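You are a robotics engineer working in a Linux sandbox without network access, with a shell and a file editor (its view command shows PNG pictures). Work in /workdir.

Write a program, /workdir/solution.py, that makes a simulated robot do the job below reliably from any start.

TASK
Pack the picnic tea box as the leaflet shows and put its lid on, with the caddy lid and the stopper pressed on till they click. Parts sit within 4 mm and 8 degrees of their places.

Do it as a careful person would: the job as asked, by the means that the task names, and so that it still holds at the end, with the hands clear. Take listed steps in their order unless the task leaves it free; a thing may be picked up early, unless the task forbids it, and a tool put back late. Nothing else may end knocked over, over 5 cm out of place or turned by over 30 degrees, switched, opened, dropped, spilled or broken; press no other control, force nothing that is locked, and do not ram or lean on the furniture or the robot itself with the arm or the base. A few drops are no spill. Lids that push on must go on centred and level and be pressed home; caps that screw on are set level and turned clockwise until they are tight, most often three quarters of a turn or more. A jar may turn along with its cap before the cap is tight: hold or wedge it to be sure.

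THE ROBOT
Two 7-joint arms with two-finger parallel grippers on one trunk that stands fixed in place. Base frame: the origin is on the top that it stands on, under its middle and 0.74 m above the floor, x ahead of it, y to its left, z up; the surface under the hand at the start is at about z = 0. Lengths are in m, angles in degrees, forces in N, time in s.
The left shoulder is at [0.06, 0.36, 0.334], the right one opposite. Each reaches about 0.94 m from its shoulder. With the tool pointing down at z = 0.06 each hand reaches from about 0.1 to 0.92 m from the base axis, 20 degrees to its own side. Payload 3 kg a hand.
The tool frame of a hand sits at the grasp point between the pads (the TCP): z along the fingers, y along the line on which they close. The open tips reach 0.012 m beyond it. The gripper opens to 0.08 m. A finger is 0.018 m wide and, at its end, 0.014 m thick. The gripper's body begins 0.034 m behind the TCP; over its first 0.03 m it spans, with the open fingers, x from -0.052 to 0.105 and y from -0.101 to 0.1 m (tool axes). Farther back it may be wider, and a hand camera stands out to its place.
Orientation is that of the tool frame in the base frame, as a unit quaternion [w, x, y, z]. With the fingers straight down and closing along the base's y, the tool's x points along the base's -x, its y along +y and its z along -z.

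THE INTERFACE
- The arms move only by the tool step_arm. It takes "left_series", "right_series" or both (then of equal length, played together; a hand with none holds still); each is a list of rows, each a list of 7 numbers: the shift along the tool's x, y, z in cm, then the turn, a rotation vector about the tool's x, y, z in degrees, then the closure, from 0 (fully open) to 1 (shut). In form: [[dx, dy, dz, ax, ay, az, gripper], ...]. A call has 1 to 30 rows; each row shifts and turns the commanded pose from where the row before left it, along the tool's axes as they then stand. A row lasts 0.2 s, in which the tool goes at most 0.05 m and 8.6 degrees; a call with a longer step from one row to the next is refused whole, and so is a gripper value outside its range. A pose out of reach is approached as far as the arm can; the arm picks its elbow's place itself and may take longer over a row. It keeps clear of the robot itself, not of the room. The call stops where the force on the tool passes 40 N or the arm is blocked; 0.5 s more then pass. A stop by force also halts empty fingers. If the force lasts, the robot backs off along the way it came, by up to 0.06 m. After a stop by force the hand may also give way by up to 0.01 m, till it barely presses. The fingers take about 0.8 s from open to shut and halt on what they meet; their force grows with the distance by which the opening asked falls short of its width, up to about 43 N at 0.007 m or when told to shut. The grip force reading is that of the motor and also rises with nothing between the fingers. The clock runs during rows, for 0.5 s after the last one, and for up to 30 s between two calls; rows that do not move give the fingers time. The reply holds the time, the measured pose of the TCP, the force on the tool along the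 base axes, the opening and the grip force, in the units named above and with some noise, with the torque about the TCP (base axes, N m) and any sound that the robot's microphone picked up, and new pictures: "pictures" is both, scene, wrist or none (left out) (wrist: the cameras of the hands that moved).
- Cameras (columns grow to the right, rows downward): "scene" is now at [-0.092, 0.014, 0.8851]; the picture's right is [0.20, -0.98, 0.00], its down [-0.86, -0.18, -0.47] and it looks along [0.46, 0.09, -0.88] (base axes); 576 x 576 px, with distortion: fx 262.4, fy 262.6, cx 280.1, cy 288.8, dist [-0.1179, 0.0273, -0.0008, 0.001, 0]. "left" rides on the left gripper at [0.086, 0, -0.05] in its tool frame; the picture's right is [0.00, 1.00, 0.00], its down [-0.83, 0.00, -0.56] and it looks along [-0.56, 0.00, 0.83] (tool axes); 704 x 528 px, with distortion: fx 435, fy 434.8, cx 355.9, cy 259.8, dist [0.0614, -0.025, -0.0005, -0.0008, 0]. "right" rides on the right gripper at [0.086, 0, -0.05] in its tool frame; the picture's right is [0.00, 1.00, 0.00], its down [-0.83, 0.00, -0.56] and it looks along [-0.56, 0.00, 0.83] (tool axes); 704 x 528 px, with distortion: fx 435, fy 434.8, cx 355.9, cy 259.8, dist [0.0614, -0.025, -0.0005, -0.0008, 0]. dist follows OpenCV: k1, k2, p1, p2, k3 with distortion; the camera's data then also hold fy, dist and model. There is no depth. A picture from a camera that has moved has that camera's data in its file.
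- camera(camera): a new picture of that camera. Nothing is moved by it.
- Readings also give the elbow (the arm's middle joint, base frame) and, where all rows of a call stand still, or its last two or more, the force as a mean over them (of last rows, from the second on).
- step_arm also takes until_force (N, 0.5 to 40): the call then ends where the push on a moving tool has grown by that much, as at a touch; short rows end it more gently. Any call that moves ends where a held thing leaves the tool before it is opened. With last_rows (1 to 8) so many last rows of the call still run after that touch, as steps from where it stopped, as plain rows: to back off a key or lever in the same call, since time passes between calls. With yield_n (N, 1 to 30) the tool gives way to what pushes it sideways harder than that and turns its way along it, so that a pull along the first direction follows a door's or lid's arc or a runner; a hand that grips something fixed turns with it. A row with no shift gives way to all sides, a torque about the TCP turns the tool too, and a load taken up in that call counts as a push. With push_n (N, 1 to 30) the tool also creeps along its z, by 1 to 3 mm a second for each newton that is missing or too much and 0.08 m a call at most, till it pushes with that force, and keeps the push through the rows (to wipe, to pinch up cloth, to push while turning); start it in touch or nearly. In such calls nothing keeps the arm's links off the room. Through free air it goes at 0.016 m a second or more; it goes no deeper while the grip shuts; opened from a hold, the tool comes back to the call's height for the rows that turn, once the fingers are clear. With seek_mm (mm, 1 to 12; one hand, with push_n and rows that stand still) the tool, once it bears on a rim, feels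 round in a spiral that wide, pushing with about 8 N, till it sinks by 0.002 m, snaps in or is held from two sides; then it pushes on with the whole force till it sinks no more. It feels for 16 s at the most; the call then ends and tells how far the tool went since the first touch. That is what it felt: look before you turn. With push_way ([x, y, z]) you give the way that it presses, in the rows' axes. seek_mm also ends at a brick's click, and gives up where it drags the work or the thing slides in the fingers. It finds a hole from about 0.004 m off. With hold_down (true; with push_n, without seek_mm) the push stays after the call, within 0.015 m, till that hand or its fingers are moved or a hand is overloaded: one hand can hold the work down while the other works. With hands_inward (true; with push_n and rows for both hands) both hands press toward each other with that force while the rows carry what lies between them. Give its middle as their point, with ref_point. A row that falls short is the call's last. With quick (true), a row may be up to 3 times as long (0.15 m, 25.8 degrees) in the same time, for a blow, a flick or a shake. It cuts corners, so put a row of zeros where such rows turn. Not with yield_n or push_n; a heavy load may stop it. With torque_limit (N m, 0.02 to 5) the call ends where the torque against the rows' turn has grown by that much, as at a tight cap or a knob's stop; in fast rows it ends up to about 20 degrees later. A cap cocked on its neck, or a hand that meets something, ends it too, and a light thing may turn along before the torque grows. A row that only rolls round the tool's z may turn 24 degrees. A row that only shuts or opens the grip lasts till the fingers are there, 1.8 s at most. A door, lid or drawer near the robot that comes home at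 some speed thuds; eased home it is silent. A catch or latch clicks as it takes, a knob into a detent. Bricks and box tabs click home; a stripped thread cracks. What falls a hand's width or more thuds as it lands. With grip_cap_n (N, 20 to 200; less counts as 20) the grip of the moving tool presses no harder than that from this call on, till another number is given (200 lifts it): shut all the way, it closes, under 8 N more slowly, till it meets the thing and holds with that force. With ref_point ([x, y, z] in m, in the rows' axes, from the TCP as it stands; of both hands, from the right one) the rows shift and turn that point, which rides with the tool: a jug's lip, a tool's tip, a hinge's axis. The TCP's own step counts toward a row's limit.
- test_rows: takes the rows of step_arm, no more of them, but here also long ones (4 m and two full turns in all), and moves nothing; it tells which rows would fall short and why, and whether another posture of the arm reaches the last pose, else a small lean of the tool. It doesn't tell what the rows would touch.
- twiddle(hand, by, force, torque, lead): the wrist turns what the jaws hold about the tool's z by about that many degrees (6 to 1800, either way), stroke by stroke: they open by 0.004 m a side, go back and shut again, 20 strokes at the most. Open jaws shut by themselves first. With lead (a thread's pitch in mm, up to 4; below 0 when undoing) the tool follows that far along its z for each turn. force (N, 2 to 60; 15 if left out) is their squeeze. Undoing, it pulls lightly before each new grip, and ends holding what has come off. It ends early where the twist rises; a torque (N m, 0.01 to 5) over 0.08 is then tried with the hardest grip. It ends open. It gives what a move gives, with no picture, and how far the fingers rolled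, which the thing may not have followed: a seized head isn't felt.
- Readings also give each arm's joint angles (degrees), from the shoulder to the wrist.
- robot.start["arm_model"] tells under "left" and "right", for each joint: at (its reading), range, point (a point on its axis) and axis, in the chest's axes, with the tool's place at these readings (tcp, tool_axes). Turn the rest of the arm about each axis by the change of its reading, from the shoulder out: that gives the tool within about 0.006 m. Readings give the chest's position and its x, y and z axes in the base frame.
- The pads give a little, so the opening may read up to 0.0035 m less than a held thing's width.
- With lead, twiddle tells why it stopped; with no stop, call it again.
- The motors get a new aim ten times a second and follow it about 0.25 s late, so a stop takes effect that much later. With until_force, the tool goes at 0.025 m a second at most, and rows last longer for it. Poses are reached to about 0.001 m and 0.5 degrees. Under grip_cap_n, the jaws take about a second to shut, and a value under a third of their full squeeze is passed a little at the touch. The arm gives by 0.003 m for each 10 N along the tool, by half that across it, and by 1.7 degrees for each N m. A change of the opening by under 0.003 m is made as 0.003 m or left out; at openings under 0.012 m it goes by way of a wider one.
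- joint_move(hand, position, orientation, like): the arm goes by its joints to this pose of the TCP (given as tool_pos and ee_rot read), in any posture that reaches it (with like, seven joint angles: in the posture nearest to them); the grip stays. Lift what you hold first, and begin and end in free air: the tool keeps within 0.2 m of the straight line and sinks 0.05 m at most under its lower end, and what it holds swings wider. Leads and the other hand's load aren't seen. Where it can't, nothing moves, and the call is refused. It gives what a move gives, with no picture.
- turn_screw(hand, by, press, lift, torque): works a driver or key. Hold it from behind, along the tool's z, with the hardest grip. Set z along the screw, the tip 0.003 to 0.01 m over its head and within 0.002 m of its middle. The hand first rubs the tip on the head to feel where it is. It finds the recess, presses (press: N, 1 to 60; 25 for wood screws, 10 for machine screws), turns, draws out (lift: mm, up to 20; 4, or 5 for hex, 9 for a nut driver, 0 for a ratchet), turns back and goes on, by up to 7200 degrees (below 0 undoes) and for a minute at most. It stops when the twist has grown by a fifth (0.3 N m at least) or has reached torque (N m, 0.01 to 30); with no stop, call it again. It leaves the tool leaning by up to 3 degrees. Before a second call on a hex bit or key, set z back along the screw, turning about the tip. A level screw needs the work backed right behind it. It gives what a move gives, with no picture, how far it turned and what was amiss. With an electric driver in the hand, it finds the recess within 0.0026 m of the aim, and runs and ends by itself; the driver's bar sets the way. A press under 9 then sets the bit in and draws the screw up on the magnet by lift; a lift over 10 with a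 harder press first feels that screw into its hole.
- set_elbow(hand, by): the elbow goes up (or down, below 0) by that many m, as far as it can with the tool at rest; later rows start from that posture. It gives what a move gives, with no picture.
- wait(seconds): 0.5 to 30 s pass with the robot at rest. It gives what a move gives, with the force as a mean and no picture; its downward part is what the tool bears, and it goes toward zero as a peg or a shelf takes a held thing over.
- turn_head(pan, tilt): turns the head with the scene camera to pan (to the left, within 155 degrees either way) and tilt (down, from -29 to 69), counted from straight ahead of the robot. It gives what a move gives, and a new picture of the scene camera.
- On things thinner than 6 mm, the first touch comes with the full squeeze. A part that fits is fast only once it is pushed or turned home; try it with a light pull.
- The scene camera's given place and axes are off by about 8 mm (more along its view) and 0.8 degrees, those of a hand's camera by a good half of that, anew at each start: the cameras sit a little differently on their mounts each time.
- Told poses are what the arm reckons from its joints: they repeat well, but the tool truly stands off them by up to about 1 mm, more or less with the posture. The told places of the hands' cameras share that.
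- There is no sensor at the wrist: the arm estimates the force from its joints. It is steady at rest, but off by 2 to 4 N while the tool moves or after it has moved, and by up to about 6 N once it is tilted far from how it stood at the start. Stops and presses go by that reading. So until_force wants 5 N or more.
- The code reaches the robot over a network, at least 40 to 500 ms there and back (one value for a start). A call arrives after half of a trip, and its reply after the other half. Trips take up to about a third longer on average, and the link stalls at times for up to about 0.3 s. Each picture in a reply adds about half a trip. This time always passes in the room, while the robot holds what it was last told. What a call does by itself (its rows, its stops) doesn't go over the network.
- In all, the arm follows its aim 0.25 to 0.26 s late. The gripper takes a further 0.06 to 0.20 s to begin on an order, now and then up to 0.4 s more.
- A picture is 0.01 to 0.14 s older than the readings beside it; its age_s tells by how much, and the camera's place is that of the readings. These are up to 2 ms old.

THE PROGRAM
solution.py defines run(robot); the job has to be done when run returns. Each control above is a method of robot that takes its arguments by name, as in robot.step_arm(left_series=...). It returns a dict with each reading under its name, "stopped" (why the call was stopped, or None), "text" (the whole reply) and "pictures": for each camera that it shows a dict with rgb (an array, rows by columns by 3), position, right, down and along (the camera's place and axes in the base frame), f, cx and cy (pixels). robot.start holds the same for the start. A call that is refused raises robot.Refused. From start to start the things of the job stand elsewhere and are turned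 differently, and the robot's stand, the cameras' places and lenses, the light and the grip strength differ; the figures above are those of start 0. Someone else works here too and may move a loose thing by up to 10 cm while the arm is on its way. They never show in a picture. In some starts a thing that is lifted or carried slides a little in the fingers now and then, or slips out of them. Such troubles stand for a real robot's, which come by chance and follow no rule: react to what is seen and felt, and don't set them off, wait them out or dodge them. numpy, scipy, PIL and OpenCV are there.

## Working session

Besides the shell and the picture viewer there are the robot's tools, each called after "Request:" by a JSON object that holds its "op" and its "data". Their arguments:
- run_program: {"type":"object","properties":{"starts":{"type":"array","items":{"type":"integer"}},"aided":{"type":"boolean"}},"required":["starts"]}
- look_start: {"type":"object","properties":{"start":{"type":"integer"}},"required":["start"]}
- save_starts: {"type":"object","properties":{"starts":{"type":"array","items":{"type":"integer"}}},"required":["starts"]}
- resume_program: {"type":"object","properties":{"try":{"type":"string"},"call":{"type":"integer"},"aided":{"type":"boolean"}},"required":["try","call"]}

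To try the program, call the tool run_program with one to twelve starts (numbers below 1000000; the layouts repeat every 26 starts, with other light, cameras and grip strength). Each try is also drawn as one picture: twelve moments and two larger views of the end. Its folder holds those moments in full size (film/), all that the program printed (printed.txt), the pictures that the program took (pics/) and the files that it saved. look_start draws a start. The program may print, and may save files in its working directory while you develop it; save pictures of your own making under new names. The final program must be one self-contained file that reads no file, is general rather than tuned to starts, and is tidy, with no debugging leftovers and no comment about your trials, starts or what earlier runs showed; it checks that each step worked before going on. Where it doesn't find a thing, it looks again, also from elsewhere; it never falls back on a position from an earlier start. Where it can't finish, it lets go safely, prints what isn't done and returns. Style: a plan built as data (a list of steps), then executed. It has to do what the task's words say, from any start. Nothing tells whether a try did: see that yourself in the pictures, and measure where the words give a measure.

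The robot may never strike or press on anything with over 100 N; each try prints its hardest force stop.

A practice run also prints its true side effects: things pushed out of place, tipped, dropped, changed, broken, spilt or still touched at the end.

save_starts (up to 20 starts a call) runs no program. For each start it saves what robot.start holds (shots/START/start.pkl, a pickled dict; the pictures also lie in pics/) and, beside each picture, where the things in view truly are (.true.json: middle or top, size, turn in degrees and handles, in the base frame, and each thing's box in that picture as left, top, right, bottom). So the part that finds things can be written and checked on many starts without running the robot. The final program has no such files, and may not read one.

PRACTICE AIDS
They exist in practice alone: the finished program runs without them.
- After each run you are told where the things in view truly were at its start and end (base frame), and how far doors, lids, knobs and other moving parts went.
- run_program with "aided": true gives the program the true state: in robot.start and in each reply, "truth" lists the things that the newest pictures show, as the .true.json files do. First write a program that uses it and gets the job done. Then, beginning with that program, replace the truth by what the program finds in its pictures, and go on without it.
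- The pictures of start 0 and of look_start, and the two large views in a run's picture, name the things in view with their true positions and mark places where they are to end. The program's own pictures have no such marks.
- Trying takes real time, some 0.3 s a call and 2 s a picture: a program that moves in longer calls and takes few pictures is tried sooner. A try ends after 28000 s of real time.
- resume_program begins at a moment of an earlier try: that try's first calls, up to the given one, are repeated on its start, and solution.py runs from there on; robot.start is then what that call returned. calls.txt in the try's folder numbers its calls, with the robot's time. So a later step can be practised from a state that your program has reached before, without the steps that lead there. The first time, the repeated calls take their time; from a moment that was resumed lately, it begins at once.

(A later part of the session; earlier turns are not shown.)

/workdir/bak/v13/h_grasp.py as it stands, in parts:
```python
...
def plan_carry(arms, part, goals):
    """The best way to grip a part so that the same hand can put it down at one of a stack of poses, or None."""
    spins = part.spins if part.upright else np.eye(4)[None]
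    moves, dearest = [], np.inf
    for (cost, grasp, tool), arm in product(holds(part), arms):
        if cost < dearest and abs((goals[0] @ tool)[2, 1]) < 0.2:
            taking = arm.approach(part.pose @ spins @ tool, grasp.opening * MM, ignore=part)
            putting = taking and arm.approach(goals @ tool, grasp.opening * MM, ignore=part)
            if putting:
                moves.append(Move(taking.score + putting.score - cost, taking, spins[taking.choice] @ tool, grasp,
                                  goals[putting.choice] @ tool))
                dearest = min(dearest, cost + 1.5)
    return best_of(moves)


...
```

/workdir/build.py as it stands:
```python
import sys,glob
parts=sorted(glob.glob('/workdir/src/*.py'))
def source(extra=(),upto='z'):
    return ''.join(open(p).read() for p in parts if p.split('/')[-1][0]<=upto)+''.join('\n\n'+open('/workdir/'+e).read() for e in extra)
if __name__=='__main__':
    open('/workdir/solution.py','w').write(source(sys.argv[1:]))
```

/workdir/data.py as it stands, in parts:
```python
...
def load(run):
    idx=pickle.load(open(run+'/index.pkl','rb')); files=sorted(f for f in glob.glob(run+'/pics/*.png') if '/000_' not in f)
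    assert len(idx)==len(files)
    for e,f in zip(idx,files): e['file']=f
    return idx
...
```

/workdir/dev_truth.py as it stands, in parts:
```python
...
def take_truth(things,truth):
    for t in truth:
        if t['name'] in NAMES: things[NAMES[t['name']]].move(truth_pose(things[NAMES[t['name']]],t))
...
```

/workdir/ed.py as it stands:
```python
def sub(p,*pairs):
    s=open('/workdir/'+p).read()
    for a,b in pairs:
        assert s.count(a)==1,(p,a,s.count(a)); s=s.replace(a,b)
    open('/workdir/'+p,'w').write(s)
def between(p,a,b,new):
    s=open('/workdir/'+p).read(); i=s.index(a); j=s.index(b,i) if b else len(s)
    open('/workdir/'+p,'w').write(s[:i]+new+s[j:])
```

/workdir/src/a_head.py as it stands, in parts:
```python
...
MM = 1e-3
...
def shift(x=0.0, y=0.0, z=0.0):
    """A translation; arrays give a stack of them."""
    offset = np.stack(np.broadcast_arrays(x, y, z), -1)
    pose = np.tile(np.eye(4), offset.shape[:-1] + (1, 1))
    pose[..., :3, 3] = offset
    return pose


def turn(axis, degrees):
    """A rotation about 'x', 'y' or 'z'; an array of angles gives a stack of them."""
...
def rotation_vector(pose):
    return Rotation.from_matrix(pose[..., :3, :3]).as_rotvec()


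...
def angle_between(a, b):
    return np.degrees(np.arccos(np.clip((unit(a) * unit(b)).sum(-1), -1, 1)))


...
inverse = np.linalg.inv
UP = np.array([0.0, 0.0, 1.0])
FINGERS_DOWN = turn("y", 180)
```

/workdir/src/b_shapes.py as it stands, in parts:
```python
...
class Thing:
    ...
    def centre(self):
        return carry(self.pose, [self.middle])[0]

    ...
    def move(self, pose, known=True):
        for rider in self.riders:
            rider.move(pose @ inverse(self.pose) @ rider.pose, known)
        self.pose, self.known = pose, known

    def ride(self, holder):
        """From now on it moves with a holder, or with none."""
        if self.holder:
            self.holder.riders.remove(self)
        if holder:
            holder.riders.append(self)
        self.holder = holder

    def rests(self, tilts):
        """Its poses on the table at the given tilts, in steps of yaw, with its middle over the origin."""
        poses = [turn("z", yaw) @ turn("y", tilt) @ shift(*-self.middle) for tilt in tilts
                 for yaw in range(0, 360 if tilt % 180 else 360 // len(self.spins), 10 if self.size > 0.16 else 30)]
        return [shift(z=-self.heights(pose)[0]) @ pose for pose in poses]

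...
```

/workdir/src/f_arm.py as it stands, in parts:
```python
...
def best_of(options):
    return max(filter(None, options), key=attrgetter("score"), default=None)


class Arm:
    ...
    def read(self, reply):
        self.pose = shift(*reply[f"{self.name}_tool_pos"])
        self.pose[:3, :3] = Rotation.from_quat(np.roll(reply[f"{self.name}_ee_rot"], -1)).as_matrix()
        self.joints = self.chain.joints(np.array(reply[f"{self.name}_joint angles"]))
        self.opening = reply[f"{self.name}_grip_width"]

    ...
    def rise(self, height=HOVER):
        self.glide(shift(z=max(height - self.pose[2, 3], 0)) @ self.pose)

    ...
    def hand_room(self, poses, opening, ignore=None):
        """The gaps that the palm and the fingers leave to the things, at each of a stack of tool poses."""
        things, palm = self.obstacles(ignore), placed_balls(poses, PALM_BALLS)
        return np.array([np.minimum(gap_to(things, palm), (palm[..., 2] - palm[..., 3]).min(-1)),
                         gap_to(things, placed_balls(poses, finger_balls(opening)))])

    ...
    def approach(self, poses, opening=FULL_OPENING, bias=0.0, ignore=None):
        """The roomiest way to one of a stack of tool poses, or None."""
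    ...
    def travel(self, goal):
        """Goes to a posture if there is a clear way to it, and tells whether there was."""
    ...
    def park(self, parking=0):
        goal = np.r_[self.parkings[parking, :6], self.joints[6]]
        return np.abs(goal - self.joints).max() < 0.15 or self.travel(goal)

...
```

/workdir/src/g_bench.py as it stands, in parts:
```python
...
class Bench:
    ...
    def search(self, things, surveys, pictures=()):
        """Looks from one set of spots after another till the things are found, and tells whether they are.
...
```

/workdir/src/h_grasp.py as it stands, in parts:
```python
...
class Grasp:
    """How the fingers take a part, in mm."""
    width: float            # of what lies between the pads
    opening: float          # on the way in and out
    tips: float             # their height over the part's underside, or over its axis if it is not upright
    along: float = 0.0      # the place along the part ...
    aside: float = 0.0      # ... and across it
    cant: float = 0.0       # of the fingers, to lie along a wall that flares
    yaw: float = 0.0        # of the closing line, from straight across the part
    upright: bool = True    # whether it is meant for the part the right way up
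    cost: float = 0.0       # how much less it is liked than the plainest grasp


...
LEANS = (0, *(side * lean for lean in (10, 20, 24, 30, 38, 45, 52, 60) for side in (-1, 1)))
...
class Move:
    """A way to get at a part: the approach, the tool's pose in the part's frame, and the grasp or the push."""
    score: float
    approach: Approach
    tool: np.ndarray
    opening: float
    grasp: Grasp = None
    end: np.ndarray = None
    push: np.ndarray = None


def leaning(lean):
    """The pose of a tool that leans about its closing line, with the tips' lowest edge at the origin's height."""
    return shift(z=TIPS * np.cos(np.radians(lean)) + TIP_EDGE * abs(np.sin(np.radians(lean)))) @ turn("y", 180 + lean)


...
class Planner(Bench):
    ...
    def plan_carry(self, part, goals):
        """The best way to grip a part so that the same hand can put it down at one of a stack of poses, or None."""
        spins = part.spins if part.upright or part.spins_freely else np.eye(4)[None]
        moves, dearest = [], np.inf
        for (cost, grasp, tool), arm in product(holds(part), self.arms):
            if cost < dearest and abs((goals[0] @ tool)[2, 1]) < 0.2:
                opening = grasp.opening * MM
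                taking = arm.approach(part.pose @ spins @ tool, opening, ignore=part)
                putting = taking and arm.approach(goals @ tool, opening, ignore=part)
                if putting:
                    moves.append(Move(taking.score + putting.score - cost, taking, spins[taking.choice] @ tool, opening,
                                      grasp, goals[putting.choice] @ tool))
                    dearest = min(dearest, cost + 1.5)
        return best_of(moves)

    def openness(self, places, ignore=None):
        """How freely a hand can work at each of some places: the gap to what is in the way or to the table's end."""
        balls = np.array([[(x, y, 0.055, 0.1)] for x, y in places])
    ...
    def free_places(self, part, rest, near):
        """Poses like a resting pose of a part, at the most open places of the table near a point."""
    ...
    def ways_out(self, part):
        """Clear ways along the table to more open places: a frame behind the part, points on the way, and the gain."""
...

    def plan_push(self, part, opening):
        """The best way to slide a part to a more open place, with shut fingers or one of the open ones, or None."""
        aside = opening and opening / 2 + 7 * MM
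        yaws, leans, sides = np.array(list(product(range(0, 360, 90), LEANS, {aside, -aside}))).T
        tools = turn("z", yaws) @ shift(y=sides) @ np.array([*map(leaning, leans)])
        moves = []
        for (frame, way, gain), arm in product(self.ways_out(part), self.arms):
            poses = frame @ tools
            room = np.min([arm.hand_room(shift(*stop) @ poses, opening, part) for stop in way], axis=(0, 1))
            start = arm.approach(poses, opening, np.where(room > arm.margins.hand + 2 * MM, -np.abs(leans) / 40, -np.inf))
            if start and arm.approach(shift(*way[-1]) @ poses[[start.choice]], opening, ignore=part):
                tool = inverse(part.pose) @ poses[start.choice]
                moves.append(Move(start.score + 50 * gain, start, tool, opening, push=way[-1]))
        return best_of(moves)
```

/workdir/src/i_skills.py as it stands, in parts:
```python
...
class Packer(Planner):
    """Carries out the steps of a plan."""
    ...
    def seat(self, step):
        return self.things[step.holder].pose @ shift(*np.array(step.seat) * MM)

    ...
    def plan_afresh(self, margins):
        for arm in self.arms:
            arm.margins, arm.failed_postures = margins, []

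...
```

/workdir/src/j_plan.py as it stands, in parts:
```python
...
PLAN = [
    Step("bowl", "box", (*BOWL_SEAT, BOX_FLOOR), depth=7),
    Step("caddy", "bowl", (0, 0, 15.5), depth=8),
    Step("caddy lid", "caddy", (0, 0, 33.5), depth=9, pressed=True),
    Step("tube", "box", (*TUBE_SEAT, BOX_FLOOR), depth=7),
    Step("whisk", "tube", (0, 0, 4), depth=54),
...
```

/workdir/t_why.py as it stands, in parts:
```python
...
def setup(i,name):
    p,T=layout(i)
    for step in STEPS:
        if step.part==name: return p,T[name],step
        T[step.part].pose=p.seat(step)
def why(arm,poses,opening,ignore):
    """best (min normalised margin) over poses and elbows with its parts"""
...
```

```bash
cd /workdir && cat > /tmp/e1.py <<'EOF'
from ed import *
between('src/h_grasp.py','    def plan_push(self, part, opening):','        return best_of(moves)\n\n\n' if False else None,'') if False else None
s=open('src/h_grasp.py').read()
i=s.index('    def plan_push(self, part, opening):')
s=s[:i]+'''    def plan_push(self, part):
        """The best way to slide a part to a more open place with the shut fingers, or None."""
        yaws, leans = np.array(list(product(range(0, 360, 90), LEANS))).T
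        tools = turn("z", yaws) @ np.array([*map(leaning, leans)])
        moves = []
        for (frame, way, gain), arm in product(self.ways_out(part), self.arms):
            poses = frame @ tools
            room = np.min([arm.hand_room(shift(*stop) @ poses, 0.0, part) for stop in way], axis=(0, 1))
            start = arm.approach(poses, 0.0, np.where(room > arm.margins.hand + 2 * MM, -np.abs(leans) / 40, -np.inf))
            if start and arm.approach(shift(*way[-1]) @ poses[[start.choice]], 0.0, ignore=part):
                moves.append(Move(start.score + 50 * gain, start, inverse(part.pose) @ poses[start.choice], push=way[-1]))
        return best_of(moves)
'''
open('src/h_grasp.py','w').write(s)
sub('src/h_grasp.py',('    opening: float\n    grasp: Grasp = None','    grasp: Grasp = None'),
('''spins[taking.choice] @ tool, opening,
                                      grasp, goals''','''spins[taking.choice] @ tool, grasp,
                                      goals'''))
EOF
python /tmp/e1.py 2>&1 || (cp /tmp/e1.py ./e1.py && python e1.py && rm e1.py); cat ed.py; grep -n "Move(" src/*.py; OMP_NUM_THREADS=1 python t_why.py caddy-lid:14 flask:16 flask:16:put
```

```text
def sub(p,*pairs):
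    s=open('/workdir/'+p).read()
    for a,b in pairs:
        assert s.count(a)==1,(p,a,s.count(a)); s=s.replace(a,b)
    open('/workdir/'+p,'w').write(s)
def between(p,a,b,new):
    s=open('/workdir/'+p).read(); i=s.index(a); j=s.index(b,i) if b else len(s)
    open('/workdir/'+p,'w').write(s[:i]+new+s[j:])
src/h_grasp.py:86:                    moves.append(Move(taking.score + putting.score - cost, taking, spins[taking.choice] @ tool, grasp,
src/h_grasp.py:130:                moves.append(Move(start.score + 50 * gain, start, inverse(part.pose) @ poses[start.choice], push=way[-1]))
caddy-lid:14 [ 0.19 -0.29  0.01] -19.0 box [ 0.35 -0.19  0.05] -9.0 leaflet [ 0.59 -0.25  0.  ]
   l palm -8 fing 36 over 45 slack 94 links 37 apart 0 fit 99 elb 0 j [-74  48  -2 -96 -28 139 116] lean 19 0.0 0.0
   l palm -9 fing 34 over 45 slack 93 links 40 apart 4 fit 99 elb 0 j [-73  48  -2 -95 -33 136 120] lean 24 0.0 0.0
   l palm -12 fing 32 over 45 slack 91 links 35 apart 7 fit 99 elb 0 j [-71  49  -2 -93 -39 132 125] lean 29 0.0 0.0
   r palm -14 fing 30 over 45 slack -4 links 19 apart 361 fit 99 elb 35 j [ -21   16   34 -172  -12  147 -163] lean 38 0.0 0.0
   r palm -9 fing 15 over 13 slack -9 links 0 apart 424 fit 99 elb 0 j [ -11   24    4 -165   45  128   -6] lean 59 0.0 0.0
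   r palm -21 fing 14 over 45 slack 4 links 0 apart 421 fit 99 elb 0 j [  13   20    2 -164   19  132   -1] lean 52 0.0 0.0
flask:16 [ 0.35 -0.22  0.03] -22.0 box [0.19 0.15 0.05] -155.0 leaflet [0.59 0.05 0.  ]
   l palm 49 fing 42 over 45 slack 42 links 40 apart 105 fit 99 elb 0 j [ -63   41    0 -103    0  143  184] lean 0 0.0 0.0
   l palm 49 fing 44 over 45 slack 43 links 40 apart 105 fit 99 elb 0 j [-63  44   0 -93   1 127 183] lean 9 0.0 0.0
   l palm 49 fing 40 over 45 slack 77 links 40 apart 102 fit 99 elb 0 j [ -64   38    1 -110    4  158  165] lean 9 0.0 0.0
   r palm 49 fing 41 over 45 slack 40 links 40 apart 347 fit 99 elb 0 j [  30   13   -1 -150  -16  134  -10] lean 29 0.0 0.0
   r palm 49 fing 42 over 45 slack 51 links 40 apart 338 fit 99 elb 0 j [  32   17   -1 -144  -16  124   -9] lean 37 0.0 0.0
   r palm 49 fing 41 over 45 slack 61 links 40 apart 333 fit 99 elb 0 j [  33   21   -1 -139  -16  116   -8] lean 44 0.0 0.0
flask:16:put [0.13 0.15 0.04] -155.0 box [0.19 0.15 0.05] -155.0 leaflet [0.59 0.05 0.  ]
   l palm 0 fing 2 over 45 slack 0 links 39 apart 262 fit 99 elb 70 j [-131  -67  103 -170   77  112  -76] lean 19 0.0 0.0
   l palm -2 fing 3 over 45 slack 2 links 40 apart 261 fit 99 elb 70 j [-134  -61  103 -168   69  116  -72] lean 23 0.0 0.0
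   l palm 0 fing -1 over 45 slack 1 links 40 apart 240 fit 99 elb 70 j [-144  -89  101 -169   93   75  156] lean 19 0.0 0.0
   r palm 2 fing 2 over 45 slack 72 links 25 apart 22 fit 99 elb 0 j [  80   24    3 -133   23  157  -99] lean 9 0.0 0.0
   r palm 2 fing 2 over 45 slack 51 links 25 apart 11 fit 99 elb 0 j [  80   24    3 -133   23  157   81] lean 10 0.0 0.0
   r palm 4 fing 0 over 45 slack 24 links 11 apart 10 fit 99 elb 0 j [  83   24    0 -133    0  157  103] lean 0 0.0 0.0
```

```bash
cd /workdir && ls shots | head -40; ls shots/14 shots/14/pics; ls runs | head -50; cat data.py fake.py vis.py rv.py
```

```text
0
1
10
11
12
13
14
15
16
17
18
19
2
20
21
22
23
24
25
3
4
5
6
7
8
9
shots/14:
pics
start.pkl

shots/14/pics:
000_left.json
000_left.png
000_left.true.json
000_right.json
000_right.png
000_right.true.json
000_scene.json
000_scene.png
000_scene.true.json
003_start0
004_start0
005_start0
006_start0
006_start1
006_start2
006_start3
007_start0
008_start0
008_start1
008_start10
008_start11
008_start2
008_start3
008_start4
008_start5
008_start6
008_start7
008_start8
008_start9
009_start12
009_start13
009_start14
009_start15
009_start16
009_start17
009_start18
009_start19
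009_start20
009_start21
009_start22
009_start23
010_start0
010_start1
010_start3
010_start4
011_start0
011_start1
011_start3
011_start4
011_start5
011_start7
012_start0
012_start1
012_start3
012_start4
012_start5
012_start7
013_start0
013_start10
import pickle,glob,cv2,numpy as np,json
def load(run):
    idx=pickle.load(open(run+'/index.pkl','rb')); files=sorted(f for f in glob.glob(run+'/pics/*.png') if '/000_' not in f)
    assert len(idx)==len(files)
    for e,f in zip(idx,files): e['file']=f
    return idx
def rgb(e): return cv2.imread(e['file'])[...,::-1].copy()
RUNS=sorted(glob.glob('/workdir/runs/00[89]_start*'),key=lambda r:int(r.split('start')[1]))
import pickle,json,glob,numpy as np,sys,os
from scipy.spatial.transform import Rotation
class Fake:
    class Refused(Exception): pass
    def __init__(s,i,G):
        s.start=pickle.load(open(f'/workdir/shots/{i}/start.pkl','rb')); s.G=G
        T={}
        for f in glob.glob(f'/workdir/shots/{i}/pics/*.true.json'):
            for t in json.load(open(f))['things']: T[t['name']]=t
        s.start['truth']=list(T.values()); s.st=dict(s.start); s.n=0
        s.ch={h:G['Chain'](s.start['arm_model'][h],s.start['chest position']) for h in ('left','right')}
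    def set(s,h,q):
        T=s.ch[h].tool(q); s.st[h+'_joint angles']=s.ch[h].readings(q); s.st[h+'_tool_pos']=T[:3,3]; s.st[h+'_ee_rot']=np.roll(Rotation.from_matrix(T[:3,:3]).as_quat(),1)
        return dict(s.st)
    def joint_move(s,hand,position,orientation,like): s.n+=1; return s.set(hand,s.ch[hand].joints(np.array(like)))
    def wait(s,seconds): return dict(s.st)
    def camera(s,camera): return dict(s.st)
    def step_arm(s,**k): return dict(s.st)
if __name__=='__main__':
    os.chdir('/workdir/tmp'); G={}; exec(open('/workdir/solution.py').read(),G)
    for i in map(int,sys.argv[1:]):
        r=Fake(i,G); G['run'](r); print(i,r.n); print(open('log.txt').read())
import build,sys,time; exec(build.source(['dev_truth.py']))
from data import *
np.set_printoptions(precision=2,suppress=True,linewidth=220)
class FA:
    def __init__(s,scene): s.scene=scene; s.mount=np.eye(4)
def world():
    things=catalogue(); scene=list(things.values())
    st=pickle.load(open('/workdir/shots/0/start.pkl','rb'))
    scene+=[Chain(st['arm_model'][h],st['chest position']).foot for h in ('left','right')]
    return things,{h:FA(scene) for h in ('left','right')}
def pic(e,arms):
    a=arms[e['hand']]; a.pose=e['tool']; a.opening=e['opening']; return Picture(dict(e['shot'],rgb=rgb(e)),a)
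def draw(p,things,crop=None,zoom=1,gamma=0.7,found=True):
    im=(255*(p.shot['rgb']/255.)**gamma).astype(np.uint8)[...,::-1].copy(); o=np.zeros(2)
    if crop:
        uv=p.project(carry(things[0].pose,things[0].points)); c=(uv.max(0)+uv.min(0))/2; half=(uv.max(0)-uv.min(0)).max()/2*1.15+4; zoom=crop/2/half; o=c-half
    im=cv2.warpAffine(im,np.array([[zoom,0,-o[0]*zoom],[0,zoom,-o[1]*zoom]]),(crop,crop) if crop else (int(704*zoom),int(528*zoom)),flags=cv2.INTER_CUBIC)
    for t in things:
        m=p.match(t,0,2); uv=(p.project(carry(t.pose,m.points))-o)*zoom
        for q,f in zip(uv,m.found): cv2.circle(im,tuple(np.round(q*16).astype(int).tolist()),16,(0,255,0) if f else (255,0,255),-1,cv2.LINE_AA,4)
    return im[::-1,::-1].copy()
def sheet(ims,cols,out='tmp/a.png'):
    ims=list(ims)
    while len(ims)%cols: ims.append(ims[0]*0)
    cv2.imwrite(out,np.vstack([np.hstack(ims[i:i+cols]) for i in range(0,len(ims),cols)]))
def mvec(m): return np.r_[m[:3,3]*1000,np.degrees(Rotation.from_matrix(m[:3,:3]).as_rotvec())]
"""rv.py RUN n[:thing,thing] ... -> tmp/a.png"""
from vis import *
def recs(run):
    run=run if '/' in run else glob.glob('/workdir/runs/%03d_start%s'%(int(run.split('_')[0]),run.split('_')[1]))[0]
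    idx=pickle.load(open(run+'/rec.pkl','rb')); files=sorted(f for f in glob.glob(run+'/pics/*.png') if '/000_' not in f)
    for e,f in zip(idx,files): e['file']=f
    return idx
def restore(e,after=True,W=[]):
    if not W: W.extend(world())
    things,arms=W
    for t in things.values(): t.riders=[]; t.move(e['poses'].get(t.name),t.name in e['poses'])
    if after:
        for n,p in e.get('after',{}).items(): things[n].move(p)
    arms[e['hand']].mount=e['mount']
    return things,pic(e,arms)
if __name__=='__main__':
    ims=[]; 
    for a in sys.argv[1:]:
        if '_' in a.split(':')[0]: R={e['n']:e for e in recs(a)}; continue
        n,*rest=a.split(':'); e=R[int(n)]; things,p=restore(e)
        names=[x.replace('-',' ') for x in rest[0].split(',') if x] if rest else list(e.get('after',{}))
        crop=len(rest)>1
        im=draw(p,[things[k] for k in names],crop=528 if crop else None)
        if crop: im=np.pad(im,((0,0),(88,88),(0,0)))
        cv2.putText(im,a,(5,20),0,0.7,(0,255,255),2); ims.append(im)
    sheet(ims,2 if len(ims)>1 else 1)
```

View /workdir/shots/14/pics/000_scene.png

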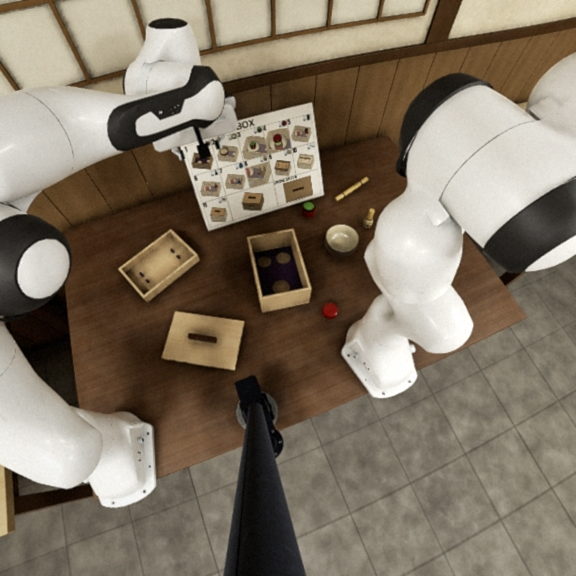

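```bash
cd /workdir && (OMP_NUM_THREADS=1 timeout 550 python t_plan.py 0 1 2 3 4 5 6 7 8 9 10 11 12 > tmp/pa.txt 2>&1 &  OMP_NUM_THREADS=1 timeout 550 python t_plan.py 13 14 15 16 17 18 19 20 21 22 23 24 25 > tmp/pb.txt 2>&1; wait; cat tmp/pa.txt tmp/pb.txt)
```

```text
 0  | r2 | l0 | r0 | r0 | r0 | MOVE0l30 r0 | MOVE90r45 r24 | r10 | l0 | PUSHr10[-3  1] r0 | l38 62
 1  | l2 | r0 | r0 | l0 | l0 | l0 | r24 | r10 | l0 | r0 | TIGHT l52 61
 2  | r2 | r0 | l0 | r0 | l0 | l0 | TIGHT MOVE90l10 r24 | l0 | l0 | r0 | l30 36
 3  | l2 | r0 | MOVE0r38 l0 | l10 | l0 | l0 | MOVE90r0 r24 | r10 | l0 | r30 | l45 48
 4  | l2 | r0 | l0 | l0 | l10 | MOVE0l20 r0 | MOVE90r10 r24 | l0 | l0 | l0 | l30 39
 5  | l2 | r10 | r10 | l0 | r20 | l10 | MOVE90r0 r24 | r0 | l0 | r0 | r0 24
 6  | l2 | l0 | l0 | r0 | l0 | r0 | r24 | l0 | l0 | r24 | l38 27
 7  | l2 | r10 | MOVE0r45 r10 | MOVE0r38 r0 | r0 | r0 | r24 | r0 | l0 | r0 | l0 51
 8  | r2 | MOVE0l20 r0 | r0 | r0 | r10 | r10 | r24 | r0 | l0 | PUSHr10[3 0] r0 | l30 40
 9  | l2 | l0 | l0 | l0 | r20 | r0 | r24 | r0 | l0 | r10 | r0 23
10  | l2 | r0 | MOVE0r45 l0 | l0 | l10 | l0 | r24 | r0 | l0 | r0 | r0 29
11  | l2 | l0 | r0 | l0 | r24 | r0 | r24 | r10 | r0 | MOVE0r52 l0 | r10 49
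12  | l2 | l0 | l0 | r0 | l0 | l0 | r24 | l10 | l0 | PUSHr24[-3 -9] l0 | r0 29
13  | MOVE0r38 r2 | r0 | r0 | l0 | l0 | MOVE0r38 r0 | MOVE90r0 r24 | r0 | l0 | r0 | r0 53
14  | l2 | r10 | TIGHT CADDY LID!!!![ 0.19 -0.29] | r0 | r0 | MOVE0r45 r0 | MOVE90r30 MOVE90r0 r24 | r0 | l0 | r0 | l0 72
15  | l2 | r0 | r0 | l0 | l0 | r0 | MOVE90r10 r24 | r0 | l0 | r0 | r10 28
16  | r2 | l10 | r0 | r0 | l24 | MOVE0l0 MOVE0r0 MOVE0r0 MOVE0r0 MOVE0r0 MOVE0r0 LOOP!!!! | l24 | r10 | r0 | r0 | l45 72
17  | l2 | MOVE0l38 l0 | l0 | r0 | l0 | r0 | r24 | l0 | l0 | r0 | r20 35
18  | r2 | r0 | r10 | l0 | l20 | r0 | MOVE90r0 r24 | l0 | l0 | r0 | r20 32
19  | MOVE0r30 r2 | r0 | l0 | l0 | r0 | MOVE0r38 l0 | r24 | r0 | l0 | r0 | r0 43
20  | MOVE0r38 r2 | r0 | MOVE0r52 r0 | l0 | l0 | l0 | r24 | r10 | l0 | l0 | r10 44
21  | MOVE0r30 r2 | r10 | r0 | MOVE0l30 r0 | l0 | MOVE0r20 MOVE0r0 l0 | r24 | r20 | l0 | r10 | r0 74
22  | r2 | r0 | MOVE0r52 r0 | r0 | r0 | r0 | MOVE90l0 r24 | r0 | l0 | l0 | l38 47
23  | l2 | r0 | r24 | l0 | r0 | MOVE0r60 r10 | r24 | r0 | l0 | r0 | r0 23
```

```bash
cd /workdir && cat > t_tmp.py <<'EOF'
from t_why import *
p,part,step=setup(14,'caddy lid')
p.plan_afresh(TIGHT)
print([(t.name,(t.centre[:2]*1000).round()) for t in p.things.values()])
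yaws,leans,rolls=np.array(list(product(range(0,360,30),(0,15,30,45,60),range(0,360,30)))).T
tools=turn('z',yaws)@np.array([*map(leaning,leans)])@turn('z',rolls)
for dx,dy in [(0,0),(-.04,0),(0,.04),(-.03,.03),(.04,0),(0,-.04),(.03,-.03),(-.03,-.03),(.03,.03),(-.06,.06),(.06,-.06),(0,.08),(.08,0)]:
    for arm in p.arms:
        poses=shift(part.centre[0]+dx,part.centre[1]+dy,0.005)@tools
        a=arm.approach(poses,0.0,ignore=part)
        if a:
            k=a.choice; print(dx,dy,arm.name,'yaw',yaws[k],'lean',leans[k],'roll',rolls[k],'%.1f'%a.score,why(arm,poses[[k]],0.0,part)[1:])
EOF
OMP_NUM_THREADS=1 python t_tmp.py
```

```text
[('box', array([ 347., -191.])), ('lid', array([236.,  74.])), ('tray', array([514., 137.])), ('bowl', array([ 307., -185.])), ('scoop case', array([ 579., -563.])), ('stand', array([ 364., -597.])), ('caddy', array([ 307., -185.])), ('caddy lid', array([ 187., -289.])), ('flask', array([ 101., -504.])), ('whisk', array([ 424., -541.])), ('tube', array([ 189., -650.])), ('stopper', array([ 241., -526.])), ('leaflet', array([ 659., -250.]))]
0.04 0 left yaw 330 lean 30 roll 270 2.6 ('palm -2 fing 32 over 45 slack -1 links 25 apart 8 fit 99', 'elb 35', 'j', array([ -89,   66,   30,  -66,  -46,   96, -111]))
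0.04 0 right yaw 300 lean 60 roll 0 3.3 ('palm -2 fing 28 over 33 slack 5 links 16 apart 232 fit 99', 'elb 70', 'j', array([-120,  -50,  125, -159,   78,   84,  -21]))
0 -0.04 right yaw 330 lean 60 roll 0 3.7 ('palm -2 fing 39 over 45 slack 3 links 38 apart 424 fit 99', 'elb 0', 'j', array([ -10,   24,    2, -162,   22,  126,   -2]))
0.03 -0.03 left yaw 330 lean 30 roll 120 4.7 ('palm 2 fing 49 over 45 slack 53 links 40 apart 19 fit 99', 'elb 0', 'j', array([-72,  68,   0, -55, -20,  99,  86]))
0.03 -0.03 right yaw 330 lean 45 roll 30 3.6 ('palm -1 fing 49 over 45 slack 1 links 38 apart 354 fit 99', 'elb 35', 'j', array([ -46,   20,   36, -168,    6,  142,   46]))
0.03 0.03 left yaw 120 lean 30 roll 300 3.2 ('palm 0 fing 6 over 45 slack 69 links 40 apart 0 fit 99', 'elb -70', 'j', array([ -25,   60,  -50, -111,  113,  143,   30]))
-0.06 0.06 left yaw 90 lean 30 roll 210 4.0 ('palm 11 fing 35 over 45 slack 78 links 40 apart 2 fit 99', 'elb -70', 'j', array([ -30,   56,  -45, -117,  117,  160,  -46]))
-0.06 0.06 right yaw 90 lean 45 roll 0 4.6 ('palm 10 fing 34 over 45 slack 1 links 0 apart 230 fit 99', 'elb -35', 'j', array([ 118,   20,  -35, -168,    6,  140,  -17]))
0.06 -0.06 left yaw 330 lean 15 roll 120 5.5 ('palm 16 fing 49 over 45 slack 57 links 40 apart 22 fit 99', 'elb 0', 'j', array([-73,  66,   0, -58, -11, 113,  82]))
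0.06 -0.06 right yaw 330 lean 45 roll 0 5.1 ('palm 12 fing 49 over 45 slack 12 links 31 apart 373 fit 99', 'elb 35', 'j', array([ -49,   22,   34, -163,    1,  137,   17]))
0 0.08 left yaw 90 lean 15 roll 90 4.0 ('palm -1 fing 39 over 45 slack 63 links 39 apart 5 fit 99', 'elb 0', 'j', array([ -74,   36,   -4, -126,  -13,  177,  -64]))
0 0.08 right yaw 90 lean 30 roll 90 3.8 ('palm 0 fing 40 over 45 slack -2 links 29 apart 279 fit 99', 'elb -35', 'j', array([ 104,   15,  -40, -171,   -9,  156,   72]))
0.08 0 left yaw 300 lean 30 roll 30 5.0 ('palm 7 fing 25 over 45 slack 42 links 40 apart 8 fit 99', 'elb 0', 'j', array([-71,  74,   0, -43,  -5,  87,  21]))
0.08 0 right yaw 330 lean 30 roll 60 4.1 ('palm 1 fing 26 over 45 slack 1 links 40 apart 369 fit 99', 'elb 35', 'j', array([ -35,   16,   40, -169,   17,  156,   79]))
```

```bash
cd /workdir && cat > t_tmp.py <<'EOF'
from t_why import *
import t_why,t_plan
p,part,step=setup(14,'caddy lid')
p.plan_afresh(TIGHT)
for hover in (0.2,0.1):
  t_why.HOVER=hover
  for arm in p.arms:
    for tips,back in ((3,0),(3,8),(6,8)):
        R=[]
        for lean in (-60,-52,-45,-38,-30,-20,-10,0,10,20,30,38,45,52,56,60):
            tool=shift(np.sign(lean)*back*MM,0,tips*MM)@leaning(lean)
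            poses=part.pose@turn('z',np.arange(0,360,5.))@tool
            R.append((why(arm,poses,0.057,part),lean))
        for r in sorted(R,key=lambda r:-r[0][0])[:2]: print(hover,arm.name[0],tips,back,*r[0][1:],r[1])
EOF
OMP_NUM_THREADS=1 python t_tmp.py
```

```text
0.2 l 3 0 palm -5 fing 32 over 45 slack 93 links 38 apart -1 fit 99 elb 0 j [-74  48  -2 -94 -27 136 120] -20
0.2 l 3 0 palm -12 fing 32 over 45 slack 91 links 35 apart 7 fit 99 elb 0 j [-71  49  -2 -93 -39 132 125] -30
0.2 l 3 8 palm -9 fing 24 over 45 slack 92 links 40 apart 6 fit 99 elb 0 j [-73  49  -2 -94 -27 136 120] -20
0.2 l 3 8 palm -2 fing 24 over 45 slack 94 links 30 apart -6 fit 99 elb 0 j [-76  48  -1 -96 -14 140 114] -10
0.2 l 6 8 palm -2 fing 24 over 45 slack 95 links 30 apart -6 fit 99 elb 0 j [-76  47  -1 -96 -14 140 113] -10
0.2 l 6 8 palm -9 fing 24 over 45 slack 93 links 40 apart 6 fit 99 elb 0 j [-73  48  -2 -94 -27 136 120] -20
0.2 r 3 0 palm -12 fing 11 over 31 slack -3 links 17 apart 423 fit 99 elb 0 j [  -6   24    3 -163   38  127   -4] 60
0.2 r 3 0 palm -17 fing 2 over 41 slack 0 links 39 apart 421 fit 99 elb 0 j [   3   22    3 -163   31  129   -2] 56
0.2 r 3 8 palm -11 fing 15 over 37 slack 1 links 0 apart 375 fit 99 elb 35 j [ -46   30   31 -164   13  134   14] 60
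0.2 r 3 8 palm -11 fing 15 over 37 slack -4 links 22 apart 422 fit 99 elb 0 j [  -5   22    3 -165   39  130   -4] 56
0.2 r 6 8 palm -11 fing 15 over 37 slack 1 links 0 apart 375 fit 99 elb 35 j [ -46   29   32 -164   14  134   14] 60
0.2 r 6 8 palm -11 fing 15 over 37 slack -4 links 22 apart 422 fit 99 elb 0 j [  -5   21    3 -165   39  130   -4] 56
0.1 l 3 0 palm -5 fing 32 over 17 slack 31 links 36 apart -3 fit 99 elb -70 j [-24  79 -64 -92  57 123  74] -20
0.1 l 3 0 palm -12 fing 36 over 0 slack 77 links 12 apart 1 fit 99 elb 0 j [ -76   45   -7 -106  -74  170  101] -30
0.1 l 3 8 palm -9 fing 24 over 16 slack 92 links 40 apart 3 fit 99 elb 0 j [-74  49  -1 -94 -28 136 120] -20
0.1 l 3 8 palm -2 fing 24 over 25 slack 94 links 37 apart -8 fit 99 elb 0 j [-76  48  -1 -96 -15 140 114] -10
0.1 l 6 8 palm -9 fing 24 over 16 slack 93 links 40 apart 3 fit 99 elb 0 j [-74  48  -1 -94 -28 135 120] -20
0.1 l 6 8 palm -2 fing 24 over 25 slack 95 links 37 apart -8 fit 99 elb 0 j [-76  47  -1 -96 -14 140 114] -10
0.1 r 3 0 palm -9 fing 13 over 4 slack -1 links 29 apart 352 fit 99 elb 100 j [-130  -37  138 -161   64  104  -21] 60
0.1 r 3 0 palm -10 fing 13 over 7 slack -4 links 26 apart 402 fit 99 elb -100 j [ 117  -33 -139 -169    3  143   24] 56
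0.1 r 3 8 palm -4 fing 18 over 8 slack -2 links 33 apart 364 fit 99 elb 100 j [-133  -37  137 -161   66  103  -21] 60
0.1 r 3 8 palm -6 fing 18 over 6 slack -5 links 25 apart 404 fit 99 elb -100 j [ 113  -32 -139 -170    5  143   23] 56
0.1 r 6 8 palm -4 fing 18 over 8 slack -2 links 33 apart 364 fit 99 elb 100 j [-133  -36  137 -161   65  103  -21] 60
0.1 r 6 8 palm -6 fing 18 over 6 slack -5 links 25 apart 404 fit 99 elb -100 j [ 112  -32 -138 -170    5  143   23] 56
```

```bash
cd /workdir && cat > t_tmp.py <<'EOF'
from t_why import *
p,part,step=setup(14,'caddy lid')
box=p.box; b0=box.pose
T=p.things; T['bowl'].ride(box); T['caddy'].ride(T['bowl'])
for d in (0.03,0.04):
  for ang in (30,60,90,120):
    box.move(shift(d*np.cos(np.radians(ang)),d*np.sin(np.radians(ang)))@b0)
    for m in (ROOMY,TIGHT):
        p.plan_afresh(m)
        mv=p.plan_carry(part,p.seat(step)@part.spins) 
        kind='direct'
        if not mv: mv=p.plan_carry(part,p.free_places(part,part.rests([0])[0],p.seat(step)[:3,3])); kind='move'
        if mv:
            a=mv.approach
            print(d,ang,m is ROOMY,kind,a.arm.name,'lean %.0f'%angle_between((part.pose@mv.tool)[:3,2],-UP),why(a.arm,(part.pose@mv.tool)[None],0.057,part)[1:2]); break
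    else: print(d,ang,None)
EOF
OMP_NUM_THREADS=1 python t_tmp.py; grep -h "blocked\|REFUSED" runs/01[0-3]*/log.txt | cut -c1-260 | head -20
```

```text
0.03 30 False direct left lean 24 ('palm 9 fing 49 over 45 slack 93 links 40 apart 4 fit 99',)
0.03 60 False direct left lean 24 ('palm 9 fing 45 over 45 slack 93 links 40 apart 4 fit 99',)
0.03 90 None
0.03 120 None
0.04 30 False direct left lean 24 ('palm 15 fing 49 over 45 slack 93 links 40 apart 4 fit 99',)
0.04 60 False direct left lean 24 ('palm 13 fing 49 over 45 slack 93 links 40 apart 4 fit 99',)
0.04 90 False direct left lean 24 ('palm 3 fing 39 over 45 slack 96 links 35 apart 1 fit 99',)
0.04 120 None
62 169s step l 7  p [ 299.5 -358.9  126.6] F [0.5 0.1 0.4] w 4.5 g 42 STOP stopped in row 5 (left hand): the arm was blocked (arm near the other arm); the commanded pose is now the measured one stops so far: 1 
71 joint_move REFUSED it found no way there; nothing moved
53 joint_move REFUSED it found no way there; nothing moved
54 joint_move REFUSED it found no way there; nothing moved
```

```bash
cd /workdir && grep -l "arm near the other" runs/*/*.txt; f=$(grep -l "arm near the other" runs/*/log.txt | head -1); d=$(dirname $f); ls $d; grep -B14 -A6 "arm near the other" $f | cut -c1-200; sed -n 55,64p $d/calls.txt | cut -c1-400
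```

```text
runs/013_start5/log.txt
calls.txt
film
film.png
log.txt
pics
printed.txt
rec.pkl
solution.py
48 145s join r 0  p [-228.1 -772.7  398.6] F [-0.9 -0.4 -0.5] w 79.9 g 0   
49 149s join l 0  p [314.3 794.3 397.6] F [-0.1 -0.1  1.8] w 79.9 g 0   
50 152s join l 0  p [561.1 308.7 396.3] F [0.4 1.  0.1] w 79.9 g 0   
51 155s join l 0  p [ 221.7 -117.3  394.4] F [0.8 1.5 1.3] w 79.9 g 0   
52 158s join l 0  p [ 299.8 -357.9  200. ] F [0.6 0.1 2.2] w 79.9 g 0   
53 159s step l 1  p [ 299.8 -357.8  199.9] F [0.6 0.1 2.3] w 20.0 g 0   
55 picture l
   refit bowl True 0.90/161 mv [ 0.2 -0.5] err [0.2 0.2 0.3] tilt 0.0/0
56 162s step l 6  p [ 298.7 -357.3   88.7] F [-0.6 -1.1  2.6] w 20.0 g 0   
58 picture l
   still bowl True 0.67/98
59 166s step l 7 {'until_force': 8} p [ 299.6 -357.5   54.9] F [-0.6 -1.3  1.3] w 20.0 g 0   
60 167s step l 1  p [ 300.  -357.4   55.5] F [1.2 0.1 0.9] w 4.5 g 43   
61 168s step l 3  p [ 299.7 -357.8   66.8] F [ 0.   1.1 -1.6] w 4.5 g 43   
62 169s step l 7  p [ 299.5 -358.9  126.6] F [0.5 0.1 0.4] w 4.5 g 42 STOP stopped in row 5 (left hand): the arm was blocked (arm near the other arm); the commanded pose is now the measured one stops 
!!! SETBACK Setback('the left hand fell short')
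63 171s step l 4  p [ 299.2 -358.6  197.7] F [-0.5 -1.1 -0.9] w 4.5 g 42  stops so far: 1 
      off [-0.3  0.3 -2.3] 0.2
64 172s join l 0  p [ 300.1 -358.   200. ] F [-0.8  0.4  0.1] w 4.5 g 43  stops so far: 1 
65 173s step l 1  p [ 300.9 -357.7  199.7] F [0.5 1.  0. ] w 4.5 g 42  stops so far: 1 
66 179s step l 26 {'until_force': 8} p [ 300.2 -357.1   70.1] F [ 0.7 -0.8 -0.6] w 4.5 g 43  stops so far: 1 
55 160.0 s camera
56 162.4 s step_arm
57 163.4 s wait
58 163.5 s camera
59 165.6 s step_arm
60 166.7 s step_arm
61 167.9 s step_arm
62 169.3 s step_arm
63 170.8 s step_arm
64 172.1 s joint_move
```

```bash
cd /workdir && cat dev_probe.py | head -30; cat build.py; cat > dev_probe.py <<'EOF'
def run(robot):
    p=Packer(robot,PLAN); left,right=p.arms; out=[]
    take_truth(p.things,robot.start['truth'])
    for a in p.arms: a.rise(0.42)
    for parking in (0,1):
        right.park(parking)
        for yaw0 in (-90,90):
            start=shift(0.33,-0.1,0.25)@turn('z',yaw0)@FINGERS_DOWN
            ap=left.approach(start[None])
            if not ap: continue
            left.travel(ap.hover)
            for lean,dyaw in product((-45,-30,-15,0,15,30,45),range(-75,90,30)):
              for z in (0.003,0.19):
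                goal=shift(0.187,-0.289,z)@turn('z',yaw0+dyaw)@leaning(lean)
                poses=[shift(0.15*s*0.85,0.15*s*0.5)@goal for s in np.linspace(1,-0.2,25)]
                ways=inverse(np.array([left.pose,*poses[:-1]]))@poses
                rows=np.column_stack([100*ways[:,:3,3],np.degrees(rotation_vector(ways)),np.zeros(len(poses))])
                try: text=robot.test_rows(left_series=rows.tolist())['text']
                except robot.Refused as e: text='REFUSED '+str(e)
                out.append(dict(parking=parking,left=left.joints,right=right.joints,start=left.pose,poses=poses,text=text,lean=lean,yaw=yaw0+dyaw,z=z))
    pickle.dump(out,open('probe.pkl','wb')); print(len(out),out[0]['text'][:600])
EOF
python build.py dev_truth.py dev_probe.py
```

```text
_insert=Packer.insert
def insert(self,arm,step,spin):
    if step.part not in ('caddy','whisk') and step.part+step.holder not in STATE:
        STATE[step.part+step.holder]=1; seat=self.seat(step)@spin; out=[]
        k=int(abs(self.box.pose[0,3]*1e4))
        for d in (2,3.5):
            for j in range(2):
                a=90*(k%2)+180*j; o=self.seat(step)[:3,:3]@turn('z',a)[:3,0]*d*MM
                arm.glide(shift(*o)@shift(z=(step.depth+5)*MM)@seat@inverse(arm.hold),0.005,until_force=8)
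                arm.glide(shift(*o)@shift(z=(step.depth+2.5)*MM)@seat@inverse(arm.hold),0.005,until_force=8)
                p0=mvec(inverse(self.seat(step))@arm.load.pose)[:2]
                arm.bear_down((step.depth+(7 if not step.pressed else 0))*MM,6,1.5*MM)
                L('   PROBE',step.part,step.holder,p0,'->',mvec(inverse(self.seat(step))@arm.load.pose)[:3])
                if d==3.5 and j==1 and not step.pressed:
                    rep=arm.play([[0]*6]*3,push_n=8,seek_mm=5,push_way=(-UP@arm.pose[:3,:3]).tolist())
                    L('   SEEK',step.part,step.holder,'->',mvec(inverse(self.seat(step))@arm.load.pose)[:3],rep['stopped'])
                    arm.picture()
                arm.glide(shift(z=(step.depth+8)*MM+seat[2,3]-arm.load.pose[2,3])@arm.pose,0.005)
            if step.pressed: break
        if not step.covers:
            arm.rise(); self.check_holder(arm.picture(),self.things[step.holder])
    return _insert(self,arm,step,spin)
Packer.insert=insert
import sys,glob
parts=sorted(glob.glob('/workdir/src/*.py'))
def source(extra=(),upto='z'):
    return ''.join(open(p).read() for p in parts if p.split('/')[-1][0]<=upto)+''.join('\n\n'+open('/workdir/'+e).read() for e in extra)
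if __name__=='__main__':
    open('/workdir/solution.py','w').write(source(sys.argv[1:]))
```

Request:
{"op": "run_program", "data": {"starts": [14], "aided": true}}

```text
start 14: the program ran to its end; ended at 67 s after 346 calls; force stops 0; side effects: none; picture: runs/014_start14/film.png
truly, at the start (base frame, m): picnic tea box middle [0.347, -0.191, 0.046], turned -9.0 degrees; picnic tea bowl middle [0.373, -0.413, 0.029], turned -176.0 degrees; red tea caddy middle [0.538, -0.374, 0.022], turned -101.0 degrees; brown whisk tube middle [0.189, -0.65, 0.029], turned 130.0 degrees; picnic whisk middle [0.424, -0.541, 0.037], turned -159.0 degrees; blue sweet flask middle [0.101, -0.504, 0.028], turned -131.0 degrees; inner tea tray middle [0.514, 0.137, 0.019], turned -66.0 degrees; tea scoop case middle [0.579, -0.563, 0.008], turned 108.0 degrees; tea box lid middle [0.236, 0.074, 0.017], turned -120.0 degrees; red caddy lid middle [0.187, -0.289, 0.009], turned -19.0 degrees; straw stopper middle [0.242, -0.524, 0.009], turned 108.0 degrees; tea box leaflet middle [0.689, -0.25, 0.133], turned -90.0 degrees
truly, at the end (base frame, m): picnic tea box middle [0.347, -0.191, 0.046], turned -9.0 degrees; picnic tea bowl middle [0.373, -0.413, 0.029], turned -176.0 degrees; red tea caddy middle [0.538, -0.374, 0.022], turned -101.0 degrees; picnic whisk middle [0.424, -0.541, 0.037], turned -159.0 degrees; inner tea tray middle [0.514, 0.137, 0.019], turned -66.0 degrees; tea scoop case middle [0.579, -0.563, 0.008], turned 108.0 degrees; tea box lid middle [0.236, 0.074, 0.017], turned -120.0 degrees; red caddy lid middle [0.187, -0.289, 0.009], turned -19.0 degrees; straw stopper middle [0.242, -0.524, 0.009], turned 108.0 degrees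; tea box leaflet middle [0.689, -0.25, 0.133], turned -90.0 degrees
336 every row is in reach
```

```bash
cd /workdir && cat > t_tmp.py <<'EOF'
import pickle,collections,re
R=pickle.load(open('runs/014_start14/probe.pkl','rb'))
print(collections.Counter(re.sub(r'[\d.]+','#',r['text'])[:230] for r in R).most_common(8))
for r in R:
    if 'other' in r['text']: print(r['text'][:500]); break
T=collections.defaultdict(dict)
for r in R:
    m=re.search(r'row (\d+)',r['text'])
    T[r['parking'],r['z'],r['lean']][r['yaw']]='  .' if not m else '%2d%s'%(int(m.group(1)),'o' if 'other' in r['text'] else 'x')
for k in sorted(T): print('%d %.2f %3d'%k,' '.join(T[k][y] for y in sorted(T[k])))
print(sorted(T[k]))
EOF
python t_tmp.py
```

```text
[('every row is in reach', 22), ("left hand would fall short: row #, #, #, #, #, #, #, #, #, #, #, #, # (row #: the arm would meet the robot's body; short by # m and # degrees; no clear posture reaches the last pose from here)", 20), ('left hand would fall short: row #, #, #, #, #, #, #, #, #, #, #, #, #, #, #, #, #, #, #, #, #, #, #, #, # (row #: joint # at its end (# is at the shoulder); short by # m and # degrees; no clear posture reaches the last pose from h', 18), ('left hand would fall short: row #, #, #, #, #, #, #, # (row #: the arm would meet the other arm; short by # m and # degrees; no clear posture reaches the last pose from here)', 13), ("left hand would fall short: row #, #, #, #, #, #, #, #, #, #, # (row #: the arm would meet the robot's body; short by # m and # degrees; no clear posture reaches the last pose from here)", 12), ("left hand would fall short: row #, #, #, #, #, #, #, #, #, #, #, # (row #: the arm would meet the robot's body; short by # m and # degrees; no clear posture reaches the last pose from here)", 12), ('left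 hand would fall short: row #, #, #, #, #, #, #, #, #, #, # (row #: the arm would meet the other arm; short by # m and # degrees; no clear posture reaches the last pose from here)', 11), ('left hand would fall short: row #, #, #, #, #, #, # (row #: the arm would meet the other arm; short by # m and # degrees; no clear posture reaches the last pose from here)', 11)]
left hand would fall short: row 22, 23, 24, 25 (row 22: the arm would meet the other arm; short by 0.009 m and 0.0 degrees; no clear posture reaches the last pose from here; it does with the tool turned by [-6.0, 20.0, -21.0] degrees about the base axes)
0 0.00 -45   .   . 23x 16x 12x 10x  1x  3x  8o  5x 16x 24x
0 0.00 -30 24x 24x 22x 15x 12x 13x  1x 11x 11x 13x 16x 23x
0 0.00 -15 22x 22x 20x 15x 13x 16x  1x 11x 14x 13x 15x 22x
0 0.00   0 20x 20x 18x 14x 14x 19x  1x 13x 17x 14x 14x 18x
0 0.00  15 17x 17x 15x 13x 15x 20x  1x  1x 20x 15x 13x 14x
0 0.00  30 11x 11x 12x 13x 16x 21x  1x  1x 22x 15x 13x 11x
0 0.00  45  3x  3x  7o  4x 16x 23x  1x  1x 23x 16x 13x  9x
0 0.19 -45   .   .   . 22o 18o 15o  1x  1o  5o  7x 20o   .
0 0.19 -30   .   .   . 21o 19o 15o  1x  7o 10o 14o 17o 23o
0 0.19 -15 24o   . 25o 21o 16o 16o  1x 15o 17o 15o 17o 19o
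0 0.19   0 20o 23o 23o 19o 16o 18o  1x 21o 22o 17o 17o 17o
0 0.19  15 15o 15o 17o 15o 16o 20o  1x  1x 20o 21o 17o 15o
0 0.19  30  9o  7o 11o 14o 18o 25o  1x  1x 22o 21o 18o 15o
0 0.19  45  5o  1o  3o  6o 21x   .  1x  1x 25o 22o 18o 15o
1 0.00 -45   .   . 23x 17x 12x 10x  1x  3x  7o  5x 17x 24x
1 0.00 -30 24x 24x 22x 16x 12x 13x  1x 11x 11o 13x 16x 23x
1 0.00 -15 22x 22x 20x 15x 13x 16x  1x 11x 14x 13x 15x 22x
1 0.00   0 20x 20x 18x 14x 14x 19o  1x 13x 17x 14x 14x 18x
1 0.00  15 17o 17x 15o 13x 15x 20o  1x  1x 20x 15x 13x 14x
1 0.00  30  9o 11o 12x 13x 16x 21x  1x  1x 22x 15x 13x 11x
1 0.00  45  3x  3x  6o  4x 16x 23x  1x  1x 23x 16x 13x  9x
1 0.19 -45   .   . 25o 19o 16o 12o  1x  3o  5o  7x 21x   .
1 0.19 -30   .   . 25o 19o 16o 17o  1x  8o 14o 18o 22o   .
1 0.19 -15   .   . 23o 19o 18o 20o  1x 15o 18o 18o 20o 24o
1 0.19   0 24o 24o 21o 18o 19o 21o  1x 21o 20o 19o 20o 21o
1 0.19  15 16o 15o 18o 17o 19o 22o  1x  1x 22o 19o 18o 18o
1 0.19  30 10o  8o 12o 16o 22o 24o  1x  1x 24o 19o 17o 16o
1 0.19  45  5o  2o  5o  7x 22x   .  1o  1o 25o 20o 16o 12o
[-165, -135, -105, -75, -45, -15, 15, 45, 75, 105, 135, 165]
```

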